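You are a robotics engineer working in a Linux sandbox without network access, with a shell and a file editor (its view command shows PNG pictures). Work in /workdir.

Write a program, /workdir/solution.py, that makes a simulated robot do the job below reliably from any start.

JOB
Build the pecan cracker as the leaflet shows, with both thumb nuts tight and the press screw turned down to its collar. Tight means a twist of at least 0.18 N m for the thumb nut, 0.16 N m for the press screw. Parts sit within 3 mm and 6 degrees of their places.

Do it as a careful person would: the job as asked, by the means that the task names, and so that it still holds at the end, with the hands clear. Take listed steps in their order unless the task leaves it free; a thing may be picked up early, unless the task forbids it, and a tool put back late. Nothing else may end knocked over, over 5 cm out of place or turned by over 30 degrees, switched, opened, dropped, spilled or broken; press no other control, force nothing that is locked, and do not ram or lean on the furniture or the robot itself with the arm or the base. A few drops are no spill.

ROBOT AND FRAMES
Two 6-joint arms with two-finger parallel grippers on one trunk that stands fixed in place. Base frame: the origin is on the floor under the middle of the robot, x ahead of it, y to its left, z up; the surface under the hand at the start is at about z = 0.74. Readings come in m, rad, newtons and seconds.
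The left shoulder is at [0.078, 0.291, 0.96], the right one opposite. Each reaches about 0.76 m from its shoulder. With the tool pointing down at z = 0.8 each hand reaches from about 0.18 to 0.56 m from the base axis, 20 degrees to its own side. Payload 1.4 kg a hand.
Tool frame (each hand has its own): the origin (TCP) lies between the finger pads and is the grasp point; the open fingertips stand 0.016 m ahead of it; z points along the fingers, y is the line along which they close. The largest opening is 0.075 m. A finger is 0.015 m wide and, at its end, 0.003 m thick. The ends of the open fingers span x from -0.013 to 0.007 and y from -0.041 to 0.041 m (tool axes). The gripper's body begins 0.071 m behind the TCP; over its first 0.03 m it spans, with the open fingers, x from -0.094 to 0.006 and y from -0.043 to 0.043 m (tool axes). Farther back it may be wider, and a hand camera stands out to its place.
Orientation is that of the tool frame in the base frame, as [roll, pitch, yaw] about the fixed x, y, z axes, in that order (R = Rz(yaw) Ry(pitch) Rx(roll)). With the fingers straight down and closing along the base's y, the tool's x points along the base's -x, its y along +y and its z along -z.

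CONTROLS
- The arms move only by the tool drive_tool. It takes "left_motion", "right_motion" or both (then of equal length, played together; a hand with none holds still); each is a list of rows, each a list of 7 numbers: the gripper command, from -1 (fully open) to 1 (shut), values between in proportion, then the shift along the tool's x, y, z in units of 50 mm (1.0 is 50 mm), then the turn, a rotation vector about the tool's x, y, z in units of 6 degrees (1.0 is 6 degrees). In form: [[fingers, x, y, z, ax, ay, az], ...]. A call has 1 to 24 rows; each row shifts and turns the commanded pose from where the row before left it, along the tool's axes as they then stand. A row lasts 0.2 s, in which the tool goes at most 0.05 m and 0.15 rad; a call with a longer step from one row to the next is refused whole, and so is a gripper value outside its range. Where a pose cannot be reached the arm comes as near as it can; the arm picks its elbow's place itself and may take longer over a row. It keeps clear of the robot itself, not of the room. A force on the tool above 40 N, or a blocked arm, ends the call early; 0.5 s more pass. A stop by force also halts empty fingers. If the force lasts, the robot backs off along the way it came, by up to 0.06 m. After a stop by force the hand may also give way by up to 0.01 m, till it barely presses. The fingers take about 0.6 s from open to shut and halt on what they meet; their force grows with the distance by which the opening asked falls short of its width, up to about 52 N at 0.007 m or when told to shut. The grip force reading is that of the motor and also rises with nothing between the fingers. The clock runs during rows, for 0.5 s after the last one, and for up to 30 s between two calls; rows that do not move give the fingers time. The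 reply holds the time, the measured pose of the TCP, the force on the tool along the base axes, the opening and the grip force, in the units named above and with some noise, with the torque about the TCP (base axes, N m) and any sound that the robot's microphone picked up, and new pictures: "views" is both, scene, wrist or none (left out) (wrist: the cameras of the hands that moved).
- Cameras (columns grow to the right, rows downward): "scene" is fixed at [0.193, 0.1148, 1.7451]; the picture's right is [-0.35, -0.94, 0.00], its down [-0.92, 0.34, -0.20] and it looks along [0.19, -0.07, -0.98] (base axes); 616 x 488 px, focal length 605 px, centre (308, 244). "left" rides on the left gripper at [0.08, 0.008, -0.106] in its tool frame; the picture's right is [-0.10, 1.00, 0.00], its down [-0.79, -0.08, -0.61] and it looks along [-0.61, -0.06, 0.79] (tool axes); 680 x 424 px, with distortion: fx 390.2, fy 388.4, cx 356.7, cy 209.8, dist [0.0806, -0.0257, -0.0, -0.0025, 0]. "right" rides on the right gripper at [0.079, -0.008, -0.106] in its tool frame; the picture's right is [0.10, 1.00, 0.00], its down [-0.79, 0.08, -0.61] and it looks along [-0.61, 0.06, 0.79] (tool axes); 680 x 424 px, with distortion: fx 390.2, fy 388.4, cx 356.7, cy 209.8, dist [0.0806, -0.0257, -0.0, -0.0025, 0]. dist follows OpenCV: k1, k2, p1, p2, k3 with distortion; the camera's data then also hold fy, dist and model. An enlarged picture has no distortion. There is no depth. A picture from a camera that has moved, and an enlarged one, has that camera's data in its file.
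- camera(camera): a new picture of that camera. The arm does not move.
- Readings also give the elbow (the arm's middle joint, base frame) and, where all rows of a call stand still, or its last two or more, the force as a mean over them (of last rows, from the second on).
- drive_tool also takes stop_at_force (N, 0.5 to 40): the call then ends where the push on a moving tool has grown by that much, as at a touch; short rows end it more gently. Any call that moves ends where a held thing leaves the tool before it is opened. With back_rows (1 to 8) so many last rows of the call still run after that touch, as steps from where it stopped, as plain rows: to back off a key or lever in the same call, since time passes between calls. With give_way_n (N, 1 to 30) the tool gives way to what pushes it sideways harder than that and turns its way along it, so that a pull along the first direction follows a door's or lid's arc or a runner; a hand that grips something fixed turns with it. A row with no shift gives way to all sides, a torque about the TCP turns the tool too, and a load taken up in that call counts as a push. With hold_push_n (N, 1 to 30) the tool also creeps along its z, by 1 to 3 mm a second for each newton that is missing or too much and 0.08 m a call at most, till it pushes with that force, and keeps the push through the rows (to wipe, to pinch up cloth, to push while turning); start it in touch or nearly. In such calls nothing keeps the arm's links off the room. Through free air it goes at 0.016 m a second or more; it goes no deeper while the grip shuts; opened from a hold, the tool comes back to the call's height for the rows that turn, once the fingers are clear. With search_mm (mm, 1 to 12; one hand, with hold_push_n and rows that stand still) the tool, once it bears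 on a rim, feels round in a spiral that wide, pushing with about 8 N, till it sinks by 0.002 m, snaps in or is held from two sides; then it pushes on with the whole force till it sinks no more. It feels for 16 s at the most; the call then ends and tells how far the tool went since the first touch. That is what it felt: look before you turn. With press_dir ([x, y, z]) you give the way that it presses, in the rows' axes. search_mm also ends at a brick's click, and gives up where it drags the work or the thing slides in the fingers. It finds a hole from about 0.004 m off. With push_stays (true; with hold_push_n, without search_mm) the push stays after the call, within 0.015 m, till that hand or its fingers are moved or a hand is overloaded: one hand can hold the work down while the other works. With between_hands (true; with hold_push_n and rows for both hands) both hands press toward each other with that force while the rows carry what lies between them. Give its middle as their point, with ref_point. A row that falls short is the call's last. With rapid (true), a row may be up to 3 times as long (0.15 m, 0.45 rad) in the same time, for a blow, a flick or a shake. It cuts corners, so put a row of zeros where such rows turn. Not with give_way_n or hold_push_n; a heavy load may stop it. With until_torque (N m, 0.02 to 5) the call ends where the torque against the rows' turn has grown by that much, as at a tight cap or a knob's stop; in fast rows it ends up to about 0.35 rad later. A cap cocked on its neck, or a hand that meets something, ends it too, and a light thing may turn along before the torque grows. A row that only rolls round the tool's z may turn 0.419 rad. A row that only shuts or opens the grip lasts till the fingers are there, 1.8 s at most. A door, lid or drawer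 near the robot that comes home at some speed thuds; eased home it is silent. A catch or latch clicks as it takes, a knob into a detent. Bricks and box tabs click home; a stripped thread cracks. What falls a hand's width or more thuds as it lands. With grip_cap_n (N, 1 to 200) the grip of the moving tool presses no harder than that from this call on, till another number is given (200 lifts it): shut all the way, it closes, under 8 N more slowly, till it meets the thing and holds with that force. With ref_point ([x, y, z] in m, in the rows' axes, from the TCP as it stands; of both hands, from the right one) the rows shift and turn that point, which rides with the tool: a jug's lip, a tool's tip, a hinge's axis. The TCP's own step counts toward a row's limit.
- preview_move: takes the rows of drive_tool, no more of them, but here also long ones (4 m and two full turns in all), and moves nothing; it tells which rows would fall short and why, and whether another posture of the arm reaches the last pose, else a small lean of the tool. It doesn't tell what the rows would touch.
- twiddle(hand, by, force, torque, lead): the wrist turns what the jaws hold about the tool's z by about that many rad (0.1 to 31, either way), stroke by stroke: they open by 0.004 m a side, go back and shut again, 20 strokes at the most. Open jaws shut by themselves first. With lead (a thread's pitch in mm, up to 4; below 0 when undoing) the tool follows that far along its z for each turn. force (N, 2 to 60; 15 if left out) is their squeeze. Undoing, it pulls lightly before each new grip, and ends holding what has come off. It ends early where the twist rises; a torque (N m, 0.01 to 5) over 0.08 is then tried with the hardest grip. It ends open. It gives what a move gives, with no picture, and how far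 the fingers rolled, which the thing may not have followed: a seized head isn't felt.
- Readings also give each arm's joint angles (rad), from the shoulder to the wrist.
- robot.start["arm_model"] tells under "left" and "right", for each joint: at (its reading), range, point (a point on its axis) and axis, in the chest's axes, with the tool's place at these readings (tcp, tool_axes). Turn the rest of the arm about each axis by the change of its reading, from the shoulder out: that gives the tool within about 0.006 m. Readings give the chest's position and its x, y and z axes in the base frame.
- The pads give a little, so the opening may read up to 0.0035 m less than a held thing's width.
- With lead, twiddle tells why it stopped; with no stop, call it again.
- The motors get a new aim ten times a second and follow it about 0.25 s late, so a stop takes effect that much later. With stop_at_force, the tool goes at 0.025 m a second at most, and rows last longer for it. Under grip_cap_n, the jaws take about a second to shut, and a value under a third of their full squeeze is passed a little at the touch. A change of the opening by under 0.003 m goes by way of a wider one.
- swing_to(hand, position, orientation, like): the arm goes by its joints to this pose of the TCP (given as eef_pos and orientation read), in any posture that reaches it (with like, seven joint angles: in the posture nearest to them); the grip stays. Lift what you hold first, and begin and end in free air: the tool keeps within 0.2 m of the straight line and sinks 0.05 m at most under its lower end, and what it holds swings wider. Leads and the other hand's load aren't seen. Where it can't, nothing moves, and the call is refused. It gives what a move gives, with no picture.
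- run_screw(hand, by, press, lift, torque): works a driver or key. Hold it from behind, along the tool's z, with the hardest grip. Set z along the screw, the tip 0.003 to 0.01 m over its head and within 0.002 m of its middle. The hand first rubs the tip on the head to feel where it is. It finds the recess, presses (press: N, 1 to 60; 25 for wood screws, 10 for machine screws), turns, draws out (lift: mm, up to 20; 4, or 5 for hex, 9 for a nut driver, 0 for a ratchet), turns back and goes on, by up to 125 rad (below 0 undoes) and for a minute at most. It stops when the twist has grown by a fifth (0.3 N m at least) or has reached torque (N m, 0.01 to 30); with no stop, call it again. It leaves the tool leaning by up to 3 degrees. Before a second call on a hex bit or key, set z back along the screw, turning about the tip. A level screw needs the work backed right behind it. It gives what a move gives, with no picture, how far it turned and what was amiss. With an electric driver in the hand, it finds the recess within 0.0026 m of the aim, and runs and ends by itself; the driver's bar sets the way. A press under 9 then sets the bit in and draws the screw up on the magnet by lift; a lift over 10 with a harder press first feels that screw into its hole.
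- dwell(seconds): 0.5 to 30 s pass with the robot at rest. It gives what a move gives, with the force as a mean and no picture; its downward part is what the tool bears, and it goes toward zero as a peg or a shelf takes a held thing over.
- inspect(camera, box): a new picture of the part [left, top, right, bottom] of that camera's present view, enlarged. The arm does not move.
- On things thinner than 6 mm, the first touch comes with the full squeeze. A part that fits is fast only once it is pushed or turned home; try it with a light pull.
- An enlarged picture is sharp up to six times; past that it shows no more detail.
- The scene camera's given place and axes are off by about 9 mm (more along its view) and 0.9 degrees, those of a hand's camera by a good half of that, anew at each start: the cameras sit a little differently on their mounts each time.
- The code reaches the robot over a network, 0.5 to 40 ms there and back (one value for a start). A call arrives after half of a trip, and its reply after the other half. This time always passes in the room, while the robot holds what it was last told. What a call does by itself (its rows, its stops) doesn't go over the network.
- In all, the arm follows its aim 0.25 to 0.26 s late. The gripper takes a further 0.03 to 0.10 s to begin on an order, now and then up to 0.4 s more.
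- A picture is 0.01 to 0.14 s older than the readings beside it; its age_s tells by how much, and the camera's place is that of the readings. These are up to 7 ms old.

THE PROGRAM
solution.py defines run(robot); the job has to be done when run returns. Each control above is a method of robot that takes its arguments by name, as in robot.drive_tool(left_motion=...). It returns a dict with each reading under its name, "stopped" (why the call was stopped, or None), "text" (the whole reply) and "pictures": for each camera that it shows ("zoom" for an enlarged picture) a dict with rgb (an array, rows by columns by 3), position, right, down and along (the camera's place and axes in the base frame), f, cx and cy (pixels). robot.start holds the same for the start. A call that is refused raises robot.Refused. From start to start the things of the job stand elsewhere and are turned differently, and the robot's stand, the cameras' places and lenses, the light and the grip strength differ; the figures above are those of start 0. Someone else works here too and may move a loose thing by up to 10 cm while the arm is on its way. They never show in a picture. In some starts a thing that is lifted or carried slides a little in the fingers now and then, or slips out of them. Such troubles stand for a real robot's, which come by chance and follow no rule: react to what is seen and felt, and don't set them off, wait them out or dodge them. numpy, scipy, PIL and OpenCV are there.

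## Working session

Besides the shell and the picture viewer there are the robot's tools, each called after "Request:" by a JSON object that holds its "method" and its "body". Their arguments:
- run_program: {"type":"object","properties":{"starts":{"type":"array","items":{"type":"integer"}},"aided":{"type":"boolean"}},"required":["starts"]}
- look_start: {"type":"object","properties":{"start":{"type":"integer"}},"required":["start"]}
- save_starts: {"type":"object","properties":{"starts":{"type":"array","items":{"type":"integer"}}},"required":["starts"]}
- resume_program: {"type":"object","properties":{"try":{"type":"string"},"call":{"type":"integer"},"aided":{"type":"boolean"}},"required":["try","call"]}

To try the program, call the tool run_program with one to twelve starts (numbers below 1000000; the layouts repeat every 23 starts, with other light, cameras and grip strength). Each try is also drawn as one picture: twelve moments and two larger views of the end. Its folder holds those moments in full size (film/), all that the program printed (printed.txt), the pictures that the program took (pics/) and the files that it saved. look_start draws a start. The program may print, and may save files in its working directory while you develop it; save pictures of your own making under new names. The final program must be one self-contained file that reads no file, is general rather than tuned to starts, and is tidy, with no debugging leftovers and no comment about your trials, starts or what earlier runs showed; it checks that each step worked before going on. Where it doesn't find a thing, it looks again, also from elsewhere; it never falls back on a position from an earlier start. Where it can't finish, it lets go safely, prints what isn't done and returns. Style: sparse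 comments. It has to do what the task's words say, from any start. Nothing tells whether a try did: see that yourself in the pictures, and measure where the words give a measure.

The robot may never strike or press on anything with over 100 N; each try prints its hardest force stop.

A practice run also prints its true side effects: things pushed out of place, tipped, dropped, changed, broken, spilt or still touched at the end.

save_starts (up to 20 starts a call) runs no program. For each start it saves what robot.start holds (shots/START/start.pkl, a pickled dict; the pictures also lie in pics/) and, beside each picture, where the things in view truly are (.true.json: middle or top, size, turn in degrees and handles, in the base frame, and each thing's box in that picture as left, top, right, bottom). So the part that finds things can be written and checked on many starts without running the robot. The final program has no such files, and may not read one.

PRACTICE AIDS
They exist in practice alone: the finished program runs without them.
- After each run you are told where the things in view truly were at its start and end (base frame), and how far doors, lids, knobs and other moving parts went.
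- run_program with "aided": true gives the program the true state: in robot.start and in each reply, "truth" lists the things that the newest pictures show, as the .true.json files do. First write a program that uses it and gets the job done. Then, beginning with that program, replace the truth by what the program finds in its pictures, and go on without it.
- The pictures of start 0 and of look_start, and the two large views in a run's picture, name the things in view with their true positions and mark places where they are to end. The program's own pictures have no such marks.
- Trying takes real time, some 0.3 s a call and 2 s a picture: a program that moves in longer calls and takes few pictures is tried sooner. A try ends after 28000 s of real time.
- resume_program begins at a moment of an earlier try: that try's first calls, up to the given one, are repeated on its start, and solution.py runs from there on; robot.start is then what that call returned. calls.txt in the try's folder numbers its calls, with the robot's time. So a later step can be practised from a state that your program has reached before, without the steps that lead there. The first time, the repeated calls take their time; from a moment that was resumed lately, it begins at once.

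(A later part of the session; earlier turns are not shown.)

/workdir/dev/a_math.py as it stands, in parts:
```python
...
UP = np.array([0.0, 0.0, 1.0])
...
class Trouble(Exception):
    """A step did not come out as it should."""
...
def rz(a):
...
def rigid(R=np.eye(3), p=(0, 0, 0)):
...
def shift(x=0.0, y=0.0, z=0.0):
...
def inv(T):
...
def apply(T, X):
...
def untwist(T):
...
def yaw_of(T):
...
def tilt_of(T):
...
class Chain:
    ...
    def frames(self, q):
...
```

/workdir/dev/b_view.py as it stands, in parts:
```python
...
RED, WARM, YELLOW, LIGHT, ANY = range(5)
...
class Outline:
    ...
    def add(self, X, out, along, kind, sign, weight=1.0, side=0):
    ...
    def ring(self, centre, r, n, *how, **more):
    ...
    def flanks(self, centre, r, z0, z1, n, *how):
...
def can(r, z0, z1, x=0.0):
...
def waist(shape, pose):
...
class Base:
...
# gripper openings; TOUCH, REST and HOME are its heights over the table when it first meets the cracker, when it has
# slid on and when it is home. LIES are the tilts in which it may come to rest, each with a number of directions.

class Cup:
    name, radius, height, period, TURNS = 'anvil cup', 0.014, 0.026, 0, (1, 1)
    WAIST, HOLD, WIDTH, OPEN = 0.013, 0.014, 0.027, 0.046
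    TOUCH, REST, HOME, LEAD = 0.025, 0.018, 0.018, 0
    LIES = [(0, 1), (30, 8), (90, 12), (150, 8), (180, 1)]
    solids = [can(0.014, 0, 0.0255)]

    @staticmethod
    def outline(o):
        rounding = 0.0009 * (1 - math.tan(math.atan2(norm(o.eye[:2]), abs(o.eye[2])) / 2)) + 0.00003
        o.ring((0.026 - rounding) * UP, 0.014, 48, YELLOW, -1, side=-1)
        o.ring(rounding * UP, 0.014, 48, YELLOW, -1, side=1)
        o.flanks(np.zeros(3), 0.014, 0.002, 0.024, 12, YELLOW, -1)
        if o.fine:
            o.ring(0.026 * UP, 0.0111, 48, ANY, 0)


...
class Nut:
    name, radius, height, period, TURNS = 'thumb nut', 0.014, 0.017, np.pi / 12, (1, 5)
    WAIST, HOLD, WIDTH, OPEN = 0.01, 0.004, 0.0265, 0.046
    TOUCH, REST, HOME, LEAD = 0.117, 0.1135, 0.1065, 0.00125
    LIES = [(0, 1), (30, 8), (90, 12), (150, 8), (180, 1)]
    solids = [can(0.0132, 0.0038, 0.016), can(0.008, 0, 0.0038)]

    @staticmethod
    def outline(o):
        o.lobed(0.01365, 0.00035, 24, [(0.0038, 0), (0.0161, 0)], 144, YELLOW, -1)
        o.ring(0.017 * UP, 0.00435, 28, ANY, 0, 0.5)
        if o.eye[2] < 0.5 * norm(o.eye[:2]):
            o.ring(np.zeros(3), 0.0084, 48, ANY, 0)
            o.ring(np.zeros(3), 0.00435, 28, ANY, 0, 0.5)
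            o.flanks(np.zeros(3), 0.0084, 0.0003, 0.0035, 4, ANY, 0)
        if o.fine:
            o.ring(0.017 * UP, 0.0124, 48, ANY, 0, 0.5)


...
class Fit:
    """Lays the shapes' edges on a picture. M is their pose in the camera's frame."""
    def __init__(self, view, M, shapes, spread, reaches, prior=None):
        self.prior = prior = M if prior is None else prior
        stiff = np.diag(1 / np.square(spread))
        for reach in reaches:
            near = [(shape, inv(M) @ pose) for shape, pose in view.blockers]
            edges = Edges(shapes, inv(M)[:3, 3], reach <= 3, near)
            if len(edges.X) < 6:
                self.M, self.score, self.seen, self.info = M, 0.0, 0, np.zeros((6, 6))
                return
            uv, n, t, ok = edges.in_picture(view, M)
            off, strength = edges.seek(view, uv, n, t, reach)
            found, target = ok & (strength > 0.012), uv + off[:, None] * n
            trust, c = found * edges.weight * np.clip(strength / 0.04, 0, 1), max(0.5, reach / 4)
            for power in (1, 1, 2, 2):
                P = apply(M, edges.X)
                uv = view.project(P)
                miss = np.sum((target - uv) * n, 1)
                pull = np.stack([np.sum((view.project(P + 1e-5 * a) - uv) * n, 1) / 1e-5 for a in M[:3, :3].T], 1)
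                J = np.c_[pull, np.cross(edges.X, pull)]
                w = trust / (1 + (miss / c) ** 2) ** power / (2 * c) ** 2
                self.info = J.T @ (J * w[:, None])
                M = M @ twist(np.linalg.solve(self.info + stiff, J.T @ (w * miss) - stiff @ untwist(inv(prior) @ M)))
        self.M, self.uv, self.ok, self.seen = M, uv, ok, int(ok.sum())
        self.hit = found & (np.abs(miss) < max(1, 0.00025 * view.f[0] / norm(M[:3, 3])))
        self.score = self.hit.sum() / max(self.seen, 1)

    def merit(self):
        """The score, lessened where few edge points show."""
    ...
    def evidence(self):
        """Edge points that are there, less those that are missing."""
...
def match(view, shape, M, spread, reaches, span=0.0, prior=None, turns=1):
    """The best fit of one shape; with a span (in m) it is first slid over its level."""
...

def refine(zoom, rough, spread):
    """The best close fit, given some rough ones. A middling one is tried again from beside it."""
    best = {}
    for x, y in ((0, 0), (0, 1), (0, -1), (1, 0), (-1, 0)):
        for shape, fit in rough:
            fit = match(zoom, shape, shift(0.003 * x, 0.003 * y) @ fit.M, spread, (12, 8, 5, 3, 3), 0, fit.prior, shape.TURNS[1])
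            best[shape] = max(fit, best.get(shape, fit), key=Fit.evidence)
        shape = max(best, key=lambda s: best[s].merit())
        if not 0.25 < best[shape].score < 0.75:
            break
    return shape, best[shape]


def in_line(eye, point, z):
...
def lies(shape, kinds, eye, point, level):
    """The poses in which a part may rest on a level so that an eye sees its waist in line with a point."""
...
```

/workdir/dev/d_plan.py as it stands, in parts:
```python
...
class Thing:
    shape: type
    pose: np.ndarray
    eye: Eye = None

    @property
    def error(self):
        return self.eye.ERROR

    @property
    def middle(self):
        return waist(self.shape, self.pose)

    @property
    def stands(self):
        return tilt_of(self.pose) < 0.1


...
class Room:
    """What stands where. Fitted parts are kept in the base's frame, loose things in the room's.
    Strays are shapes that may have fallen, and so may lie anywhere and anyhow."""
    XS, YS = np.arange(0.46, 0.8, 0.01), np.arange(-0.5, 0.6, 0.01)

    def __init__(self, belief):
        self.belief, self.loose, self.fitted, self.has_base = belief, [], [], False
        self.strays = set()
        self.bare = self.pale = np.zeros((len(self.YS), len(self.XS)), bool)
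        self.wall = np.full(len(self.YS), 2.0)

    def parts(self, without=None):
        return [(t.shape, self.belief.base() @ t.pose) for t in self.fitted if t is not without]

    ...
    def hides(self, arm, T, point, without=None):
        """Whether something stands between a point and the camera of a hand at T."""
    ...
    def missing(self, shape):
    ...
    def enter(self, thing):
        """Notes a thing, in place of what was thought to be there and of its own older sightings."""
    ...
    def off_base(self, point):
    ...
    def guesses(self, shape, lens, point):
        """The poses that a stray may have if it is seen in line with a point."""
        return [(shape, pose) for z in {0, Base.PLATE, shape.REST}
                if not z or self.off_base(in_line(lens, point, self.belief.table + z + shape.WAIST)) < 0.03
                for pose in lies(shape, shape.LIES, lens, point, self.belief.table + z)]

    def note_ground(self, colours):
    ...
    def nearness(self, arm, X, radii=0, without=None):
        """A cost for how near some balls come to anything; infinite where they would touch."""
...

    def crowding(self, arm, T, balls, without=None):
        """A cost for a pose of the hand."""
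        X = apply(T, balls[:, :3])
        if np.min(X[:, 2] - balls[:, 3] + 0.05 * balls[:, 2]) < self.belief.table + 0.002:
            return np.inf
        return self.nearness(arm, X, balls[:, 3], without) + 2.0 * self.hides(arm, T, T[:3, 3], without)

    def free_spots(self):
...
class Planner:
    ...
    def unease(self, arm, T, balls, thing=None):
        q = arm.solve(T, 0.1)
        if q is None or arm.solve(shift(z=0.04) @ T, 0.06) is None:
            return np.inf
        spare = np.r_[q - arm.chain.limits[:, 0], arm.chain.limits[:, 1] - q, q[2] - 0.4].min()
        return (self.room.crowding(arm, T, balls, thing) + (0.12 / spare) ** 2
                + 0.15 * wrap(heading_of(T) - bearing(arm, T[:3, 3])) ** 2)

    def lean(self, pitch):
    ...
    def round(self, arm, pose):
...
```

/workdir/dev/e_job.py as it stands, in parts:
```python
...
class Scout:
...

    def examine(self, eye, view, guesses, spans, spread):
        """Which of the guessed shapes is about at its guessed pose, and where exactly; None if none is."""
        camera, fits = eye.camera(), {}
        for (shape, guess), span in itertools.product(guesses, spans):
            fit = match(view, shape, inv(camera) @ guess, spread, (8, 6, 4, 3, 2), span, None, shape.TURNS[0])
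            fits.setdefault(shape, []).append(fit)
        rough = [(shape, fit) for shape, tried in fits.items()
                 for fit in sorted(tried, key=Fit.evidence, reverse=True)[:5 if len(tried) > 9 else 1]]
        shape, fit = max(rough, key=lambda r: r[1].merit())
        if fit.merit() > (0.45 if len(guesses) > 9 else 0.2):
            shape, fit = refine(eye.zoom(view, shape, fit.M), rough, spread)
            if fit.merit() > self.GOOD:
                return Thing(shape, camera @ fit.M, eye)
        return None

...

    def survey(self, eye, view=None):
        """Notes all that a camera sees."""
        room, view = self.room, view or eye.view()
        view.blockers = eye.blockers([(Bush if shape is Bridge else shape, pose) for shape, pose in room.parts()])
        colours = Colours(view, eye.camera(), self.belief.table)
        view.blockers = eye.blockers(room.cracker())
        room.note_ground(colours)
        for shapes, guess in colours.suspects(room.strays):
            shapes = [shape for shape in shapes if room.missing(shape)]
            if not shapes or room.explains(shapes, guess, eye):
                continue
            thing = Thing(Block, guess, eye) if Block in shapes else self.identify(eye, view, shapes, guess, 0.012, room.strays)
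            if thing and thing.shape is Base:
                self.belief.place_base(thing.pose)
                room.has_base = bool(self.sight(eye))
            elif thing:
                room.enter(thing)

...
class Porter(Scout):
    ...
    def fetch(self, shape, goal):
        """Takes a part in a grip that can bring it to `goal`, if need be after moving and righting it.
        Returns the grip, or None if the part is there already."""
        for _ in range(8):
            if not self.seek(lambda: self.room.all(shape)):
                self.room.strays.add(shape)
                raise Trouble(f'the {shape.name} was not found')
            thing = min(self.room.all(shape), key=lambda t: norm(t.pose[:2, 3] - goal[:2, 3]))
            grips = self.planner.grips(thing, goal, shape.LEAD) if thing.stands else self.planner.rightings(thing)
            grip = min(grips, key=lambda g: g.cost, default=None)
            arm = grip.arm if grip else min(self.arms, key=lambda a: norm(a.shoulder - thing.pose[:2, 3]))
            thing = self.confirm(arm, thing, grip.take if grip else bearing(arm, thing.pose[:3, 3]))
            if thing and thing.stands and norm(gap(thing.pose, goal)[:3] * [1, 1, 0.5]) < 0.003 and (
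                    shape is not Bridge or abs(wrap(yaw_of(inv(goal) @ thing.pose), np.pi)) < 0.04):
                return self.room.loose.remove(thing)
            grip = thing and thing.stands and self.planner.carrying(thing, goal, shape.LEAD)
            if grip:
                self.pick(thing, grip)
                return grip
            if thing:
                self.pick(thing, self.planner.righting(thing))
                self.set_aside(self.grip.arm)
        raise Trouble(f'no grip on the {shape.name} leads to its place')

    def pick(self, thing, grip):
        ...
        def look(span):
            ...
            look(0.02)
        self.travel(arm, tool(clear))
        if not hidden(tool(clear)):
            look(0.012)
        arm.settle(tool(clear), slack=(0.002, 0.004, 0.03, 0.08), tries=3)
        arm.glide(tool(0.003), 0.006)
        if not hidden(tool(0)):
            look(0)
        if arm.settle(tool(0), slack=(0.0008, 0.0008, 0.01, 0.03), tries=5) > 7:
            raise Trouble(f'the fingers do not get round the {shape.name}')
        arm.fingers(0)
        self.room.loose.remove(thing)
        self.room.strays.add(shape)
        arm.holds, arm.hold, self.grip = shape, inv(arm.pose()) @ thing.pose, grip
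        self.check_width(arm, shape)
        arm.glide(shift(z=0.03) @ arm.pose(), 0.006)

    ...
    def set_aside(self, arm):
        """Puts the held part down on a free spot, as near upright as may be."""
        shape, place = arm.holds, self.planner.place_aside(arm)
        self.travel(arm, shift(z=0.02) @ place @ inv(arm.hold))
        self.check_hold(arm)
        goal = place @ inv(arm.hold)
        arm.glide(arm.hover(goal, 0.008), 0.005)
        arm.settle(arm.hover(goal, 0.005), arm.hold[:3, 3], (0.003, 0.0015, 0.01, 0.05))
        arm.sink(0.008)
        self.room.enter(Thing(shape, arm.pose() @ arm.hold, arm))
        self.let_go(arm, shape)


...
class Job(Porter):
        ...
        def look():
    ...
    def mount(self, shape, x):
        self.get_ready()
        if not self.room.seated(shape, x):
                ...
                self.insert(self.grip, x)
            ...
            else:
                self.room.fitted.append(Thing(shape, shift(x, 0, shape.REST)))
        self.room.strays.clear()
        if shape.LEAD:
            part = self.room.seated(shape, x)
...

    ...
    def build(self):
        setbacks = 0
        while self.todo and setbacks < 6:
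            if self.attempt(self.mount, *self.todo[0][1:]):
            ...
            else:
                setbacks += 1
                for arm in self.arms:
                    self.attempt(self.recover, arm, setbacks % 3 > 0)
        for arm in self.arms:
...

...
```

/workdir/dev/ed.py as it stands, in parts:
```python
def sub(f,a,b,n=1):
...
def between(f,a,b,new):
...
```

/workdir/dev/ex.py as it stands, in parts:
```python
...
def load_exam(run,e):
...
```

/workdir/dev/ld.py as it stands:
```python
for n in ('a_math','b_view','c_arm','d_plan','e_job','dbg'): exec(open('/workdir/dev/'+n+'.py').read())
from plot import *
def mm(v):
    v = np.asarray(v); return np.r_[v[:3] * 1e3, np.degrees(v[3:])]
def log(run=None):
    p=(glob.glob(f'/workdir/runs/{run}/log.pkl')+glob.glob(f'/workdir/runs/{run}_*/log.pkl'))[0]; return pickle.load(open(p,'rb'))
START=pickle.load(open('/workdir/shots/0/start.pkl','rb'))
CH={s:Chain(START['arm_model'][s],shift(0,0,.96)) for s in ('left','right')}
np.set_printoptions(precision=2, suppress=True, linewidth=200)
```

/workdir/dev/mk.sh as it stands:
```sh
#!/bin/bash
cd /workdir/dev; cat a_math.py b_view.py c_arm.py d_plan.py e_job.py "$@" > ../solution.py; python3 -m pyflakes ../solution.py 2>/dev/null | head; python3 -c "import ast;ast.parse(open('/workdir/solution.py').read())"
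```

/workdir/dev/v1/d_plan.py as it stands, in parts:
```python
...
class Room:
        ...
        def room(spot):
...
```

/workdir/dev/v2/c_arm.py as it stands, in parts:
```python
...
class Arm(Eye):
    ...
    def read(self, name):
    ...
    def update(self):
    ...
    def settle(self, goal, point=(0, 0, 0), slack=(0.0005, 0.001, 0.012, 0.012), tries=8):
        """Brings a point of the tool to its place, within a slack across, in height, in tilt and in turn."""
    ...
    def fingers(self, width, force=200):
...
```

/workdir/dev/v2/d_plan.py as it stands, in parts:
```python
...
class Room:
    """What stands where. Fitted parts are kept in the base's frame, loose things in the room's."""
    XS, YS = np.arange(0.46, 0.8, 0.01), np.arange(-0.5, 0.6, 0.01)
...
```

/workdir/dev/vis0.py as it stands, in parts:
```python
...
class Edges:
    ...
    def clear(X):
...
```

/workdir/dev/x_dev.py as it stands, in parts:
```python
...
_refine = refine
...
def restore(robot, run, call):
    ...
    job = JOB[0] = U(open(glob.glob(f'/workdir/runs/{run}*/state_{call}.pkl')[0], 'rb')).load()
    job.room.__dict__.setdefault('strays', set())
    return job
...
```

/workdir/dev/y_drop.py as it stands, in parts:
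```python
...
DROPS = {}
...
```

View /tmp/m.png

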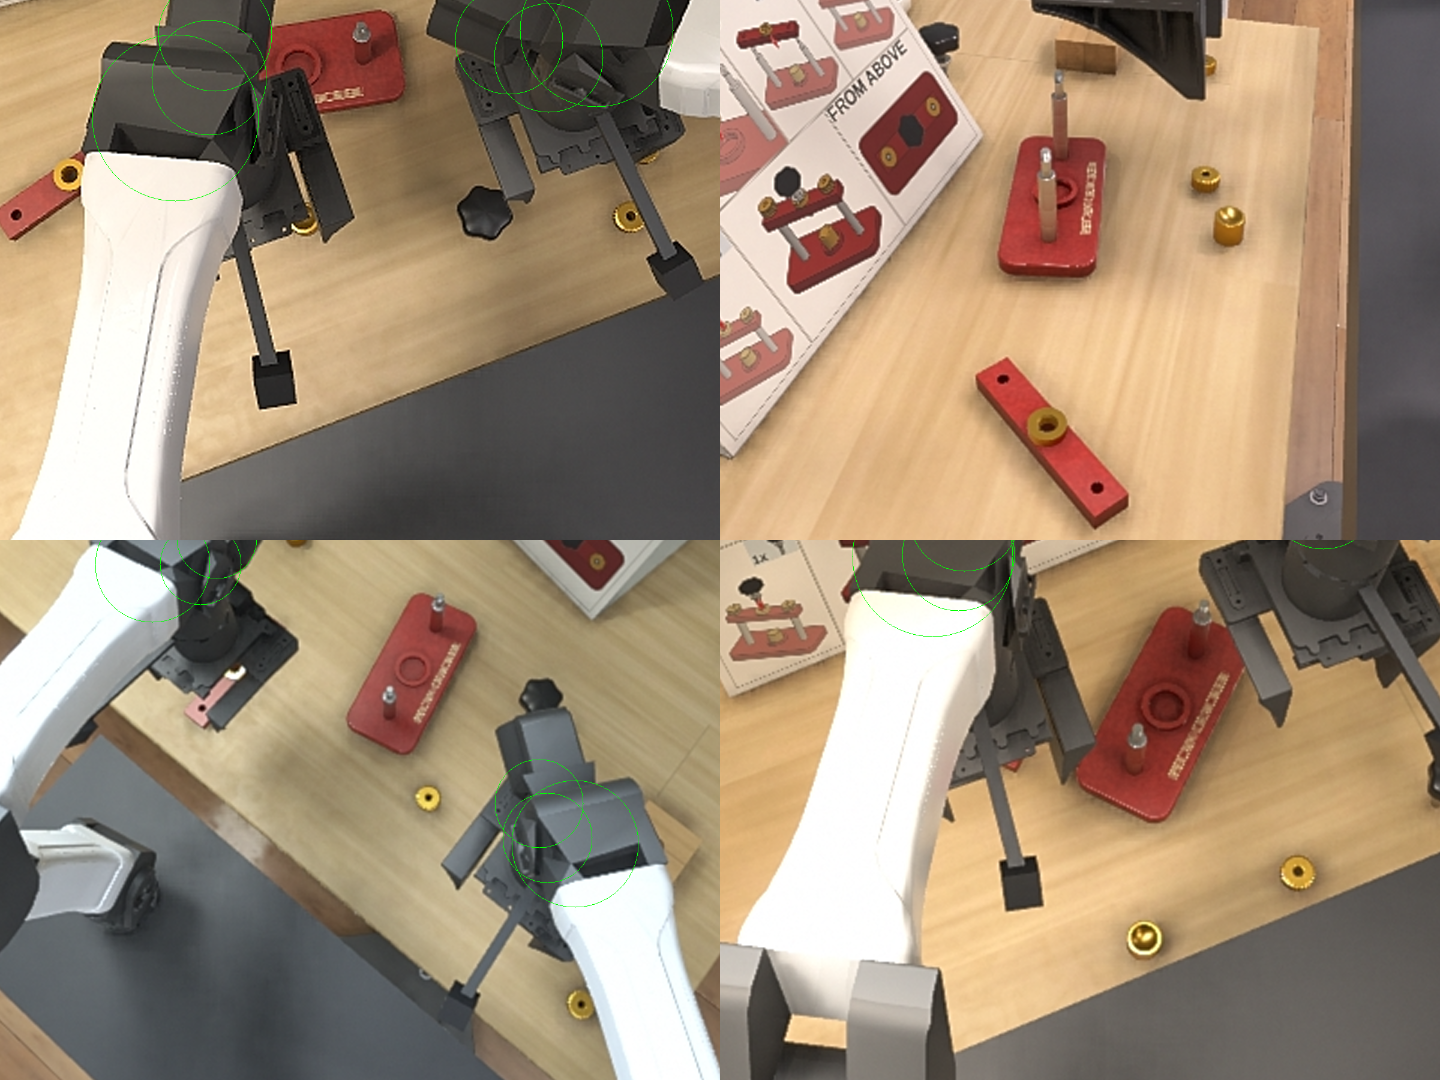

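```bash
cd /workdir/dev; cat ed.py; mkdir -p v3; cp a_math.py b_view.py c_arm.py d_plan.py e_job.py v3/; cat > p1.py <<'E'
from ed import *
sub('d_plan.py', '''    def crowding(self, arm, T, balls, without=None):
        """A cost for a pose of the hand."""
        X = apply(T, balls[:, :3])
        if np.min(X[:, 2] - balls[:, 3] + 0.05 * balls[:, 2]) < self.belief.table + 0.002:
            return np.inf
        return self.nearness(arm, X, balls[:, 3], without) + 2.0 * self.hides(arm, T, T[:3, 3], without)
''', '''    def crowding(self, arm, q, T, balls, without=None):
        """A cost for a pose of the hand and of the wrist's motor."""
        tool, axes, points = arm.chain.frames(q)
        motor = apply(inv(tool), points[4] + np.outer([0, 0.045], axes[4]))
        balls = np.vstack([balls, np.c_[motor, [0.037] * 2]])
        X = apply(T, balls[:, :3])
        if np.min(X[:, 2] - balls[:, 3] + 0.05 * balls[:, 2]) < self.belief.table + 0.002:
            return np.inf
        return self.nearness(arm, X, balls[:, 3], without) + 2.0 * self.hides(arm, T, T[:3, 3], without)
''')
sub('d_plan.py', 'self.room.crowding(arm, T, balls, thing)', 'self.room.crowding(arm, q, T, balls, thing)')
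sub('d_plan.py', '''        self.strays = set()
        self.bare''', '''        self.upset = set()
        self.bare''')
sub('d_plan.py', '''    What stands where''' if 0 else '''    def parts(self, without=None):''', '''    @property
    def strays(self):
        """The shapes that may have fallen, and so may lie anywhere and anyhow."""
        return {shape for shape in self.upset if self.missing(shape)}

    def parts(self, without=None):''')
sub('d_plan.py', '''in the room's.
    Strays are shapes that may have fallen, and so may lie anywhere and anyhow."""''', '''in the room's."""''')
sub('d_plan.py', '''        return [(shape, pose) for z in {0, Base.PLATE, shape.REST}
                if not z or self.off_base(in_line(lens, point, self.belief.table + z + shape.WAIST)) < 0.03
                for pose in lies(shape, shape.LIES, lens, point, self.belief.table + z)]
''', '''        table = self.belief.table
        near = [z for z in {Base.PLATE, shape.REST} if self.off_base(in_line(lens, point, table + z + shape.WAIST)) < 0.03]
        return [(shape, pose) for z in (0, *near) for pose in lies(shape, shape.LIES + LEANS * (z > 0), lens, point, table + z)]
''')
sub('b_view.py', '''LIES are the tilts in which it may come to rest, each with a number of directions.
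''', '''LIES are the tilts in which it may come to rest, each with a number of directions;
# on the cracker it may also lean.
LEANS = [(30, 8), (150, 8)]

''')
s=open('b_view.py').read().replace("LIES = [(0, 1), (30, 8), (90, 12), (150, 8), (180, 1)]","LIES = [(0, 1), (90, 12), (180, 1)]"); open('b_view.py','w').write(s)
sub('e_job.py', '''                self.room.strays.add(shape)
                raise Trouble(f'the {shape.name} was not found')''', '''                raise Trouble(f'the {shape.name} was not found')''')
sub('e_job.py', '''        if arm.settle(tool(0), slack=(0.0008, 0.0008, 0.01, 0.03), tries=5) > 7:
            raise Trouble(f'the fingers do not get round the {shape.name}')
        arm.fingers(0)
        self.room.loose.remove(thing)
        self.room.strays.add(shape)
''', '''        for up in (0, 0.005):
            if arm.settle(tool(up), slack=(0.0008, 0.0008, 0.01, 0.03), tries=5) > 7:
                raise Trouble(f'the fingers do not get round the {shape.name}')
            arm.fingers(0)
            if arm.width < shape.WIDTH + 0.006:
                break
            arm.fingers(shape.OPEN)
        self.room.loose.remove(thing)
''')
sub('e_job.py', '''        self.room.enter(Thing(shape, arm.pose() @ arm.hold, arm))
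        self.let_go''', '''        self.room.enter(Thing(shape, arm.pose() @ arm.hold, arm))
        self.room.upset.add(shape)
        self.let_go''')
sub('e_job.py', '''        self.room.strays.clear()
''', '')
sub('e_job.py', '''                setbacks += 1
''', '''                setbacks += 1
                self.room.upset.add(self.todo[0][1])
''')
sub('e_job.py', 'setbacks < 6', 'setbacks < 9')
sub('x_dev.py', "job.room.__dict__.setdefault('strays', set())", "job.room.__dict__.setdefault('upset', job.room.__dict__.pop('strays', set()))")
E
python3 p1.py; cat t40.py; cat t32.py
```

```text
def sub(f,a,b,n=1):
    s=open(f).read(); assert s.count(a)>=1,(f,a); open(f,'w').write(s.replace(a,b) if n==0 else s.replace(a,b,n))
def between(f,a,b,new):
    s=open(f).read(); i=s.index(a); j=s.index(b,i+len(a)) if b else len(s); open(f,'w').write(s[:i]+new+s[j:])
exec(open('/workdir/dev/ex.py').read().split("if __name__")[0])
L=log('026_start0')['log']
def get(call):
    e=L[call-70]; v=View(picture('026_start0',call)); return v,e['arms']['left']['cam'],e
FALLEN=[.005,.005,.005,.2,.2,.2]
def hunt(v,cam,shape,uv,z=None):
    pt=apply(cam,v.rays(np.array(uv,float))*.2); t=time.time()
    fits=[match(v,shape,inv(cam)@g,FALLEN,(8,6,4,3,2),.008,None,(shape.TURNS+1)//2) for g in lies(shape,cam[:3,3],pt,.74)]
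    fits.sort(key=Fit.evidence,reverse=True); print(shape.__name__,'cpu',time.time()-t)
    for f in fits[:6]:
        T=cam@f.M; s=''
        if z is not None:
            g=refine(z,[(shape,f)],FALLEN)[1]; U=cam@g.M; s=f'-> {g.score:.2f}/{g.seen} ev {g.evidence():.0f} {waist(shape,U)*1e3} {U[:3,2]}'
        print(f'   {f.score:.2f}/{f.seen} ev {f.evidence():.0f}',waist(shape,T)*1e3,T[:3,2],s)
    return fits[0]
ims=[]
for c,shape,uv,zc in ((98,Cup,(365,110),99),(101,Cup,None,102),(104,Cup,None,105),(128,Cup,(358,100),0),(159,Nut,(357,105),0),(183,Nut,(578,88),0),(183,Screw,(350,110),0),(159,Nut,(106,103),0)):
    v,cam,e=get(c); z=get(zc)[0] if zc else None
    if uv is None: uv=v.project(apply(inv(cam),[.31,.213,.754]))
    f=hunt(v,cam,shape,uv,z); u,w=f.uv.mean(0).astype(int); im=overlay(v,f,3); im=np.pad(im,((240,240),(240,240),(0,0))); ims.append(im[3*w:3*w+480,3*u:3*u+480])
cv2.imwrite('/tmp/m.png',np.vstack([np.hstack(ims[:4]),np.hstack(ims[4:])]))
exec(open('ld.py').read())
class Fake:
    start=START
    def preview_move(self,**k): return dict(text='every row is in reach')
L=pickle.load(open('layouts.pkl','rb'))
N={'anvil cup':Cup,'cracker bridge':Bridge,'thumb nut':Nut,'press screw':Screw,'oak block':Block}
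def sh(g): return 'NONE' if g is None else f'{g.cost:4.1f} {g.arm.side[0]} p{np.degrees(g.pitch):.0f} {np.degrees(g.take):.0f}>{np.degrees(g.put):.0f}/{np.degrees(g.sweep):.0f}'
for s,th in L.items():
    j=Job(Fake()); t0=time.time(); j.make_way=lambda a:None
    for t in th:
        T=rigid(rz(rad(t['yaw']+30*('screw' in t['name']))),[*t['centre'][:2],.74])
        if t['name']=='cracker base': j.belief.place_base(T); j.room.has_base=True
        elif t['name'] in N: j.room.loose.append(Thing(N[t['name']],T))
    out=[]
    for name,shape,x in j.STEPS:
        goal=j.seat(x,shape.REST); th_=min(j.room.all(shape),key=lambda t:norm(t.pose[:2,3]-goal[:2,3]))
        g=j.planner.carrying(th_,goal,shape.LEAD); j.room.loose.remove(th_); p=Thing(shape,shift(x,0,shape.REST)); j.room.fitted.append(p)
        out.append(sh(g)+(' ['+sh(j.planner.turning(p,goal))+']' if shape.LEAD else ''))
    print(s,' | '.join(out),f'{time.time()-t0:.0f}s')
j=Job(Fake())
for x,y,h,p in j.TOUR: print(j.arms[0].solve(rigid(hand_axes(h,p),(x,y,1.02))) is not None)
```

```bash
cd /workdir/dev; cat > p2.py <<'E'
from ed import *
sub('b_view.py', '''        self.prior = prior = M if prior is None else prior
''', '''        self.spread, self.prior = spread, M if prior is None else prior
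''')
sub('b_view.py', 'untwist(inv(prior) @ M)))', 'untwist(inv(self.prior) @ M)))')
sub('b_view.py', 'def refine(zoom, rough, spread):', 'def refine(zoom, rough):')
sub('b_view.py', "@ fit.M, spread, (12, 8, 5, 3, 3), 0,", "@ fit.M, fit.spread, (12, 8, 5, 3, 3), 0,")
between('e_job.py', '    def examine(self', '    def survey(self', '''    def examine(self, eye, view, guesses, spans, spread=None):
        """Which of the guessed shapes is about at its guessed pose, and where exactly; None if none is."""
        camera, kinds = eye.camera(), {}
        for (shape, guess), span in itertools.product(guesses, spans):
            free = spread or (self.STANDING if abs(guess[2, 2]) > 0.995 else self.FALLEN)
            fit = match(view, shape, inv(camera) @ guess, free, (8, 6, 4, 3, 2), span, None, shape.TURNS[0])
            kinds.setdefault((shape, round(guess[2, 2], 1)), []).append(fit)
        rough = [(shape, fit) for (shape, _), fits in kinds.items()
                 for fit in sorted(fits, key=Fit.evidence, reverse=True)[:1 + len(fits) // 8]]
        shape, best = max(rough, key=lambda r: r[1].merit())
        if best.merit() > (0.45 if len(guesses) > 9 else 0.2):
            rough = [r for r in rough if r[1].merit() > 0.6 * best.merit()]
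            shape, best = refine(eye.zoom(view, shape, best.M), rough)
            if best.merit() > self.GOOD:
                return Thing(shape, camera @ best.M, eye)
        return None

    def identify(self, eye, view, shapes, guess, span, strays=()):
        """Finds a loose thing near a guess; for strays the guess only tells where to look."""
        lens, point = eye.camera()[:3, 3], waist(shapes[0], guess)
        guesses = [g for shape in shapes for g in (self.room.guesses(shape, lens, point) if shape in strays else [(shape, guess)])]
        thing = self.examine(eye, view, guesses, [span])
        if thing and thing.stands:
            thing.pose = shift(*thing.middle) @ rigid(rz(yaw_of(thing.pose)), -thing.shape.WAIST * UP)
        return thing

''')
sub('x_dev.py', '''def refine(zoom, rough, spread):
    r = _refine(zoom, rough, spread);''', '''def refine(zoom, rough):
    r = _refine(zoom, rough);''')
sub('x_dev.py', 'guesses, spans, spread):', 'guesses, spans, spread=None):')
E
python3 p2.py; cat > t42.py <<'E'
# re-identify strays offline: python3 t42.py RUN zoomcalls...
exec(open('/workdir/dev/ex.py').read().split("if __name__")[0])
run=sys.argv[1]; D=log(run); E=D['exam']
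class Fake: start=START
class FE:
    ERROR=.008
    def __init__(s,cam,z): s.cam,s.z=cam,z
    def camera(s): return s.cam
    def zoom(s,*a): return s.z
_r=refine
def refine(z,rough):
    for sh,f in rough:
        g=_r(z,[(sh,f)])[1]; print(f'      {sh.__name__} {f.score:.2f}/{f.seen} -> {g.score:.2f}/{g.seen} ev {g.evidence():.0f}',(CAM@g.M)[:3,2])
    return _r(z,rough)
for c in map(int,sys.argv[2:]):
    e=[e for e in E if e['zoom']==c][0]; v,z=load_exam(run,e); CAM=e['cam']
    j=Job(Fake()); j.belief.x=[l for l in D['log'] if l['name']=='inspect' and np.allclose(l['arms'].get(e['side'],l['arms']['left'])['cam'],CAM) or e['side']=='scene'][0]['x']; j.room.has_base=True
    shape=globals()[e['shape']]; t=time.time()
    th=j.identify(FE(CAM,z),v,[shape],CAM@e['M']@shift(.002,.002,0),.018,{shape})
    print(c,e['side'],e['truth']['name'],'true tilt',e['truth']['tilt'],'->',None if th is None else (round(np.degrees(tilt_of(th.pose))),(apply(th.pose,shape.height/2*UP)-e['truth']['centre'])*1e3),f'{time.time()-t:.1f}s')
E
python3 t42.py 028_start0 425 426 431 477 486 571 576 582 610 641 665 672
```

```text
      Nut 0.92/214 -> 0.83/213 ev 141 [-0. -0.  1.]
      Nut 0.86/266 -> 0.49/272 ev -8 [ 0.74  0.44 -0.51]
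      Nut 0.80/249 -> 0.42/249 ev -39 [ 0.45 -0.88 -0.13]
      Nut 0.76/232 -> 0.58/231 ev 39 [-0. -0. -1.]
425 scene thumb nut true tilt 0 -> (0, array([-1.85,  0.14, -0.32])) 9.4s
      Nut 0.94/226 -> 0.74/225 ev 107 [ 0. -0.  1.]
      Nut 0.92/273 -> 0.57/273 ev 39 [ 0.91 -0.07 -0.41]
      Nut 0.86/274 -> 0.53/273 ev 17 [ 0.73 -0.52 -0.44]
      Nut 0.90/234 -> 0.65/234 ev 70 [ 0.  0. -1.]
426 scene thumb nut true tilt 180 -> (0, array([-1.5 , -0.26,  2.72])) 17.6s
      Nut 0.90/209 -> 0.97/209 ev 195 [ 0. -0.  1.]
      Nut 0.69/267 -> 0.45/251 ev -23 [-0.08 -1.   -0.06]
      Nut 0.64/272 -> 0.48/270 ev -10 [ 0.39 -0.86 -0.34]
      Nut 0.66/233 -> 0.67/232 ev 78 [-0. -0. -1.]
431 left thumb nut true tilt 0 -> (0, array([-1.82, -2.53,  2.9 ])) 9.8s
      Nut 0.50/210 -> 0.63/209 ev 55 [-0.  0.  1.]
      Nut 0.45/266 -> 0.39/265 ev -59 [ 0.49 -0.87  0.  ]
      Nut 0.43/270 -> 0.33/268 ev -90 [ 0.92 -0.38  0.07]
      Nut 0.40/233 -> 0.48/234 ev -10 [ 0.  0. -1.]
477 right thumb nut true tilt 180 -> (0, array([0.1 , 1.23, 3.68])) 20.4s
      Nut 0.78/211 -> 0.88/211 ev 159 [0. 0. 1.]
      Nut 0.75/271 -> 0.51/273 ev 7 [ 0.51  0.8  -0.3 ]
      Nut 0.67/285 -> 0.49/302 ev -8 [-0.51  0.86  0.01]
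      Nut 0.71/233 -> 0.68/233 ev 83 [ 0.  0. -1.]
486 left thumb nut true tilt 180 -> (0, array([ 1.03, -2.68, -0.74])) 13.6s
      Nut 0.79/210 -> 0.86/209 ev 151 [-0. -0.  1.]
      Nut 0.79/271 -> 0.50/235 ev -1 [ 0.86 -0.05 -0.5 ]
      Nut 0.69/272 -> 0.48/272 ev -12 [ 0.85  0.36 -0.38]
      Nut 0.73/233 -> 0.68/232 ev 82 [ 0. -0. -1.]
571 left thumb nut true tilt 180 -> (0, array([-0.17,  0.67, -3.02])) 10.3s
      Nut 0.76/210 -> 0.88/210 ev 160 [-0.  0.  1.]
      Nut 0.70/272 -> 0.47/270 ev -14 [ 0.85  0.35 -0.4 ]
      Nut 0.72/235 -> 0.51/235 ev 7 [ 0.9  -0.02 -0.44]
      Nut 0.72/233 -> 0.68/233 ev 83 [ 0. -0. -1.]
576 left thumb nut true tilt 180 -> (0, array([ 0.31,  0.79, -3.15])) 9.9s
      Nut 0.81/206 -> 0.88/208 ev 158 [ 0. -0.  1.]
      Nut 0.65/207 -> 0.63/207 ev 53 [-0.84  0.49  0.23]
      Nut 0.56/257 -> 0.64/247 ev 69 [ 0.54  0.83 -0.11]
      Nut 0.71/231 -> 0.75/233 ev 115 [-0.  0. -1.]
582 left thumb nut true tilt 180 -> (0, array([-0.75, -0.05, -2.89])) 11.2s
      Nut 0.81/209 -> 0.84/209 ev 143 [-0.  0.  1.]
      Nut 0.61/271 -> 0.55/266 ev 26 [ 0.51  0.85 -0.17]
      Nut 0.56/276 -> 0.45/271 ev -27 [-1.    0.03  0.07]
      Nut 0.71/231 -> 0.69/231 ev 87 [ 0. -0. -1.]
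610 left thumb nut true tilt 180 -> (0, array([-0.84,  1.12, -2.08])) 7.9s
      Nut 0.85/248 -> 0.74/249 ev 121 [ 0.5  -0.87 -0.03]
      Nut 0.76/243 -> 0.64/264 ev 76 [-0.5   0.86  0.03]
641 left thumb nut true tilt 90 -> (92, array([-0.85,  0.21, -0.47])) 11.5s
      Nut 0.59/206 -> 0.38/206 ev -50 [-0.  0.  1.]
      Nut 0.81/241 -> 0.75/242 ev 122 [ 0.5  -0.86  0.01]
      Nut 0.76/252 -> 0.56/259 ev 33 [-0.47  0.88 -0.04]
      Nut 0.49/271 -> 0.41/270 ev -46 [ 0.  0. -1.]
665 right thumb nut true tilt 90 -> (89, array([-0.42,  3.85, -1.52])) 13.7s
      Nut 0.86/247 -> 0.77/248 ev 134 [ 0.51 -0.86 -0.03]
      Nut 0.77/242 -> 0.67/264 ev 92 [-0.52  0.85  0.05]
672 left thumb nut true tilt 90 -> (92, array([-0.78,  0.13, -0.51])) 3.9s
```

```bash
cd /workdir/dev; python3 - <<'E'
exec(open('/workdir/dev/ex.py').read().split("if __name__")[0])
run='028_start0'; E=log(run)['exam']; ims=[]
for c in (486,571,617,641,651,438):
    e=[e for e in E if e['zoom']==c][0]; v,z=load_exam(run,e)
    h,w=z.img.shape[:2]; im=z.img[...,::-1].astype(np.uint8)[:, w//2-h//2:w//2+h//2]
    ims.append(cv2.resize(im,(520,520),interpolation=cv2.INTER_CUBIC))
cv2.imwrite('/tmp/m.png',np.vstack([np.hstack(ims[:3]),np.hstack(ims[3:])]))
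E
```

```text
(no output)
```

View /tmp/m.png

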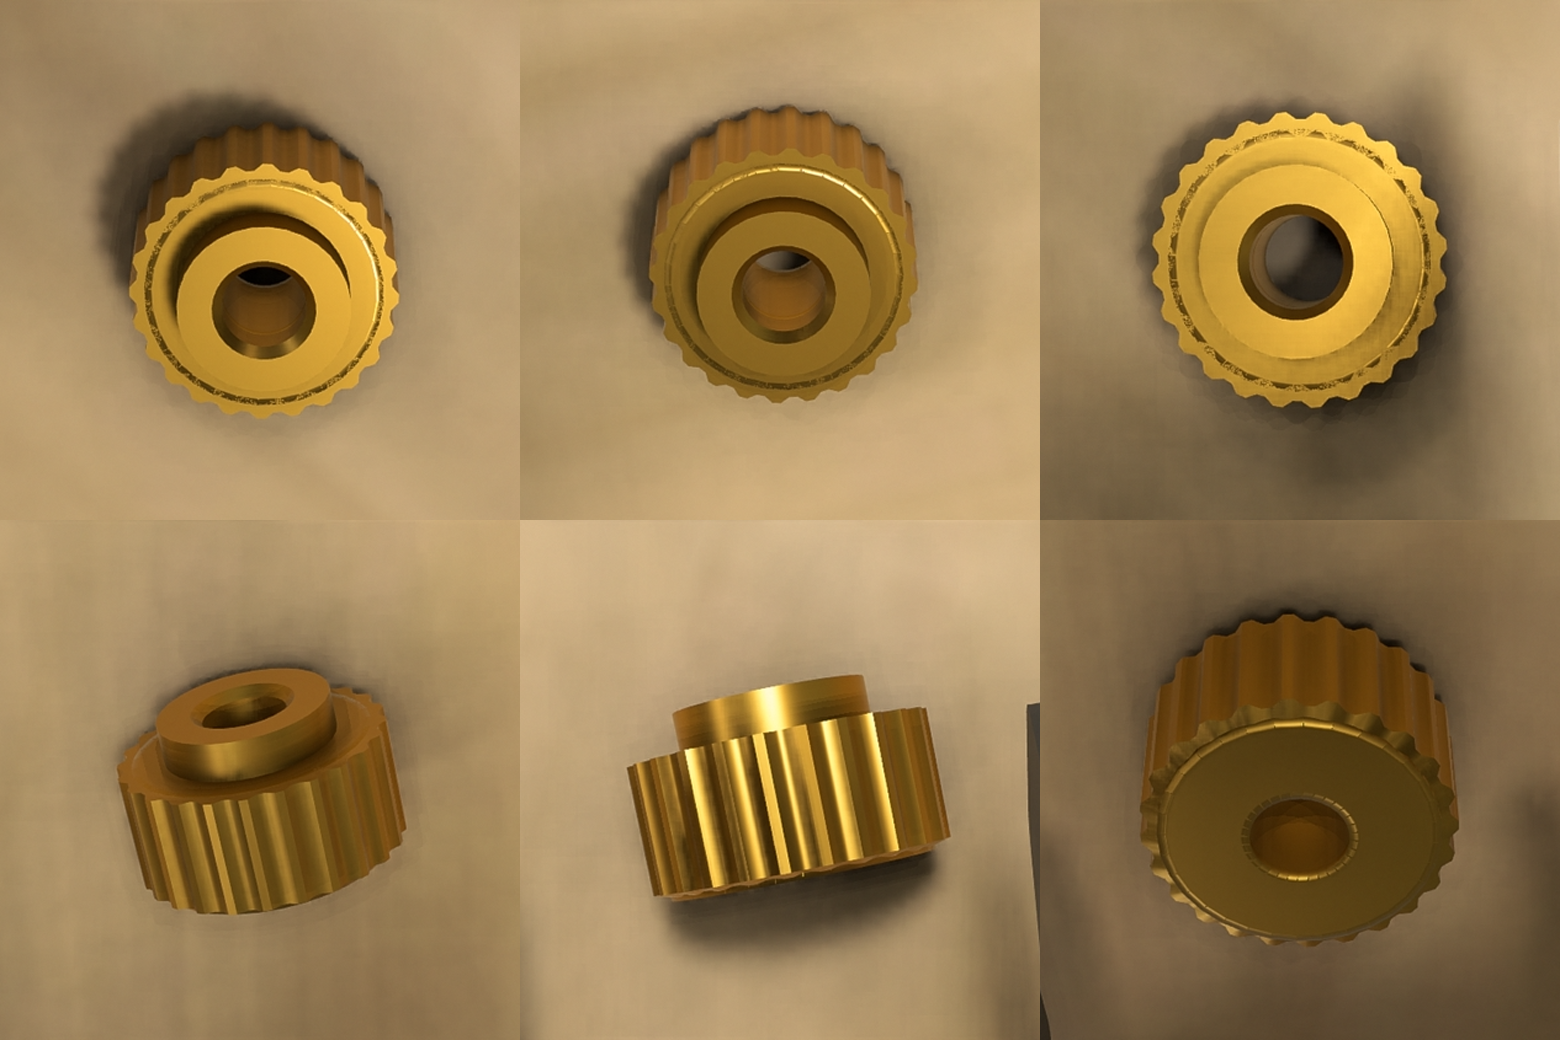

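```bash
cd /workdir/dev; cat > p3.py <<'E'
from ed import *
sub('b_view.py', '''            o.ring(np.zeros(3), 0.0084, 48, ANY, 0)
            o.ring(np.zeros(3), 0.00435, 28, ANY, 0, 0.5)
            o.flanks(np.zeros(3), 0.0084, 0.0003, 0.0035, 4, ANY, 0)
''', '''            o.ring(np.zeros(3), 0.009, 48, ANY, 0)
            o.ring(np.zeros(3), 0.0053, 28, ANY, 0)
            o.ring(0.0038 * UP, 0.0124, 48, ANY, 0, 0.5)
            o.flanks(np.zeros(3), 0.009, 0.0003, 0.0035, 4, ANY, 0)
''')
sub('b_view.py', 'can(0.008, 0, 0.0038)]', 'can(0.009, 0, 0.0038)]')
E
python3 p3.py; python3 t42.py 028_start0 425 426 431 477 486 571 576 582 610 641 665 672 | grep -v "0.[0-5][0-9]/[0-9]* ev"
```

```text
      Nut 0.92/214 -> 0.83/213 ev 141 [-0. -0.  1.]
425 scene thumb nut true tilt 0 -> (0, array([-1.85,  0.14, -0.32])) 8.1s
      Nut 0.94/226 -> 0.74/225 ev 107 [ 0. -0.  1.]
      Nut 0.92/282 -> 0.79/279 ev 163 [-0.  0. -1.]
426 scene thumb nut true tilt 180 -> (180, array([-0.69, -0.43, -1.49])) 6.5s
      Nut 0.90/209 -> 0.97/209 ev 195 [ 0. -0.  1.]
      Nut 0.68/280 -> 0.68/280 ev 100 [-0. -0. -1.]
431 left thumb nut true tilt 0 -> (0, array([-1.82, -2.53,  2.9 ])) 7.8s
      Nut 0.50/210 -> 0.63/209 ev 55 [-0.  0.  1.]
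      Nut 0.47/281 -> 0.65/279 ev 81 [ 0.  0. -1.]
477 right thumb nut true tilt 180 -> (180, array([-0.57,  2.19,  3.29])) 15.1s
      Nut 0.78/211 -> 0.88/211 ev 159 [0. 0. 1.]
      Nut 0.74/282 -> 0.95/281 ev 251 [ 0. -0. -1.]
486 left thumb nut true tilt 180 -> (180, array([ 0.97, -2.69,  2.31])) 7.3s
      Nut 0.79/210 -> 0.86/209 ev 151 [-0. -0.  1.]
      Nut 0.68/207 -> 0.64/209 ev 59 [-0.83  0.1   0.55]
      Nut 0.77/281 -> 0.93/281 ev 243 [-0.  0. -1.]
571 left thumb nut true tilt 180 -> (180, array([-0.19,  0.66, -0.02])) 7.3s
      Nut 0.76/210 -> 0.88/210 ev 160 [-0.  0.  1.]
      Nut 0.71/207 -> 0.62/208 ev 50 [-0.75  0.41  0.51]
      Nut 0.66/207 -> 0.69/207 ev 77 [-0.83  0.13  0.55]
      Nut 0.78/281 -> 0.92/281 ev 237 [-0.  0. -1.]
576 left thumb nut true tilt 180 -> (180, array([ 0.3 ,  0.78, -0.2 ])) 8.6s
      Nut 0.81/206 -> 0.88/208 ev 158 [ 0. -0.  1.]
      Nut 0.65/207 -> 0.63/207 ev 53 [-0.84  0.49  0.23]
      Nut 0.55/300 -> 0.63/279 ev 75 [ 0.57  0.81 -0.1 ]
      Nut 0.86/280 -> 0.95/281 ev 253 [-0.01  0.01 -1.  ]
582 left thumb nut true tilt 180 -> (180, array([-0.76, -0.05,  0.07])) 9.3s
      Nut 0.81/209 -> 0.84/209 ev 143 [-0.  0.  1.]
      Nut 0.73/279 -> 0.92/280 ev 236 [-0.  0. -1.]
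610 left thumb nut true tilt 180 -> (180, array([-0.79,  1.13,  0.65])) 9.0s
      Nut 0.83/279 -> 0.96/281 ev 259 [ 0.5  -0.86 -0.  ]
      Nut 0.75/243 -> 0.66/285 ev 89 [-0.51  0.86  0.04]
641 left thumb nut true tilt 90 -> (90, array([-0.77,  0.11, -0.45])) 5.8s
      Nut 0.82/241 -> 0.73/242 ev 112 [ 0.5  -0.86  0.01]
665 right thumb nut true tilt 90 -> (89, array([-0.4,  3.9, -1.6])) 20.1s
      Nut 0.84/280 -> 0.96/279 ev 255 [ 0.5  -0.86 -0.01]
      Nut 0.76/242 -> 0.66/286 ev 92 [-0.51  0.86  0.05]
672 left thumb nut true tilt 90 -> (90, array([-0.8 ,  0.09, -0.35])) 5.3s
```

```bash
cd /workdir/dev; cat > e17.py <<'E'
def run(robot):
    DROPS.update({(Screw, 0): [('table', 0, 0), ('seat', (0.01, 0.02), 0.03)]})
    restore(robot, '025_start0', 526).build()
E
./mk.sh x_dev.py y_drop.py e17.py
```

```text
(no output)
```

Request:
{"method": "resume_program", "body": {"try": "025_start0", "call": 526, "aided": true}}

```text
start 0: the program ran to its end; ended at 1768 s after 397 calls; force stops 0; side effects: cracker screw was dropped, not set down; picture: runs/029_start0/film.png
truly, at the start (base frame, m): cracker base middle [0.471, 0.098, 0.798], turned -101.0 degrees; anvil cup middle [0.337, 0.141, 0.753], turned 105.0 degrees; cracker bridge middle [0.448, 0.326, 0.752], turned 106.0 degrees; thumb nut middle [0.237, -0.135, 0.748], turned -167.0 degrees; thumb nut middle [0.29, -0.171, 0.748], turned -50.0 degrees; press screw middle [0.28, -0.006, 0.777], turned 147.0 degrees; oak block middle [0.405, -0.19, 0.76], turned -90.0 degrees; cracker leaflet middle [0.709, 0.162, 0.873], turned -96.0 degrees
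truly, at the end (base frame, m): cracker base middle [0.471, 0.098, 0.798], turned -101.0 degrees; anvil cup middle [0.471, 0.098, 0.771], turned 40.0 degrees; cracker bridge middle [0.564, 0.082, 0.752], turned 96.0 degrees; thumb nut middle [0.483, 0.157, 0.855], turned -7.0 degrees; thumb nut middle [0.46, 0.039, 0.855], turned 21.0 degrees; press screw middle [0.304, -0.101, 0.777], turned 22.0 degrees; oak block middle [0.405, -0.19, 0.76], turned -90.0 degrees
Setback: the press screw is not between the fingers
Setback: the press screw is not between the fingers
Setback: the thread of the press screw has not taken
Setback: the thread of the press screw has not taken
Setback: the thread of the press screw has not taken
Setback: the thread of the press screw has not taken
Setback: the thread of the press screw has not taken
Setback: the thread of the press screw has not taken
Setback: the thread of the press screw has not taken
Not done: the press screw down to its collar
```

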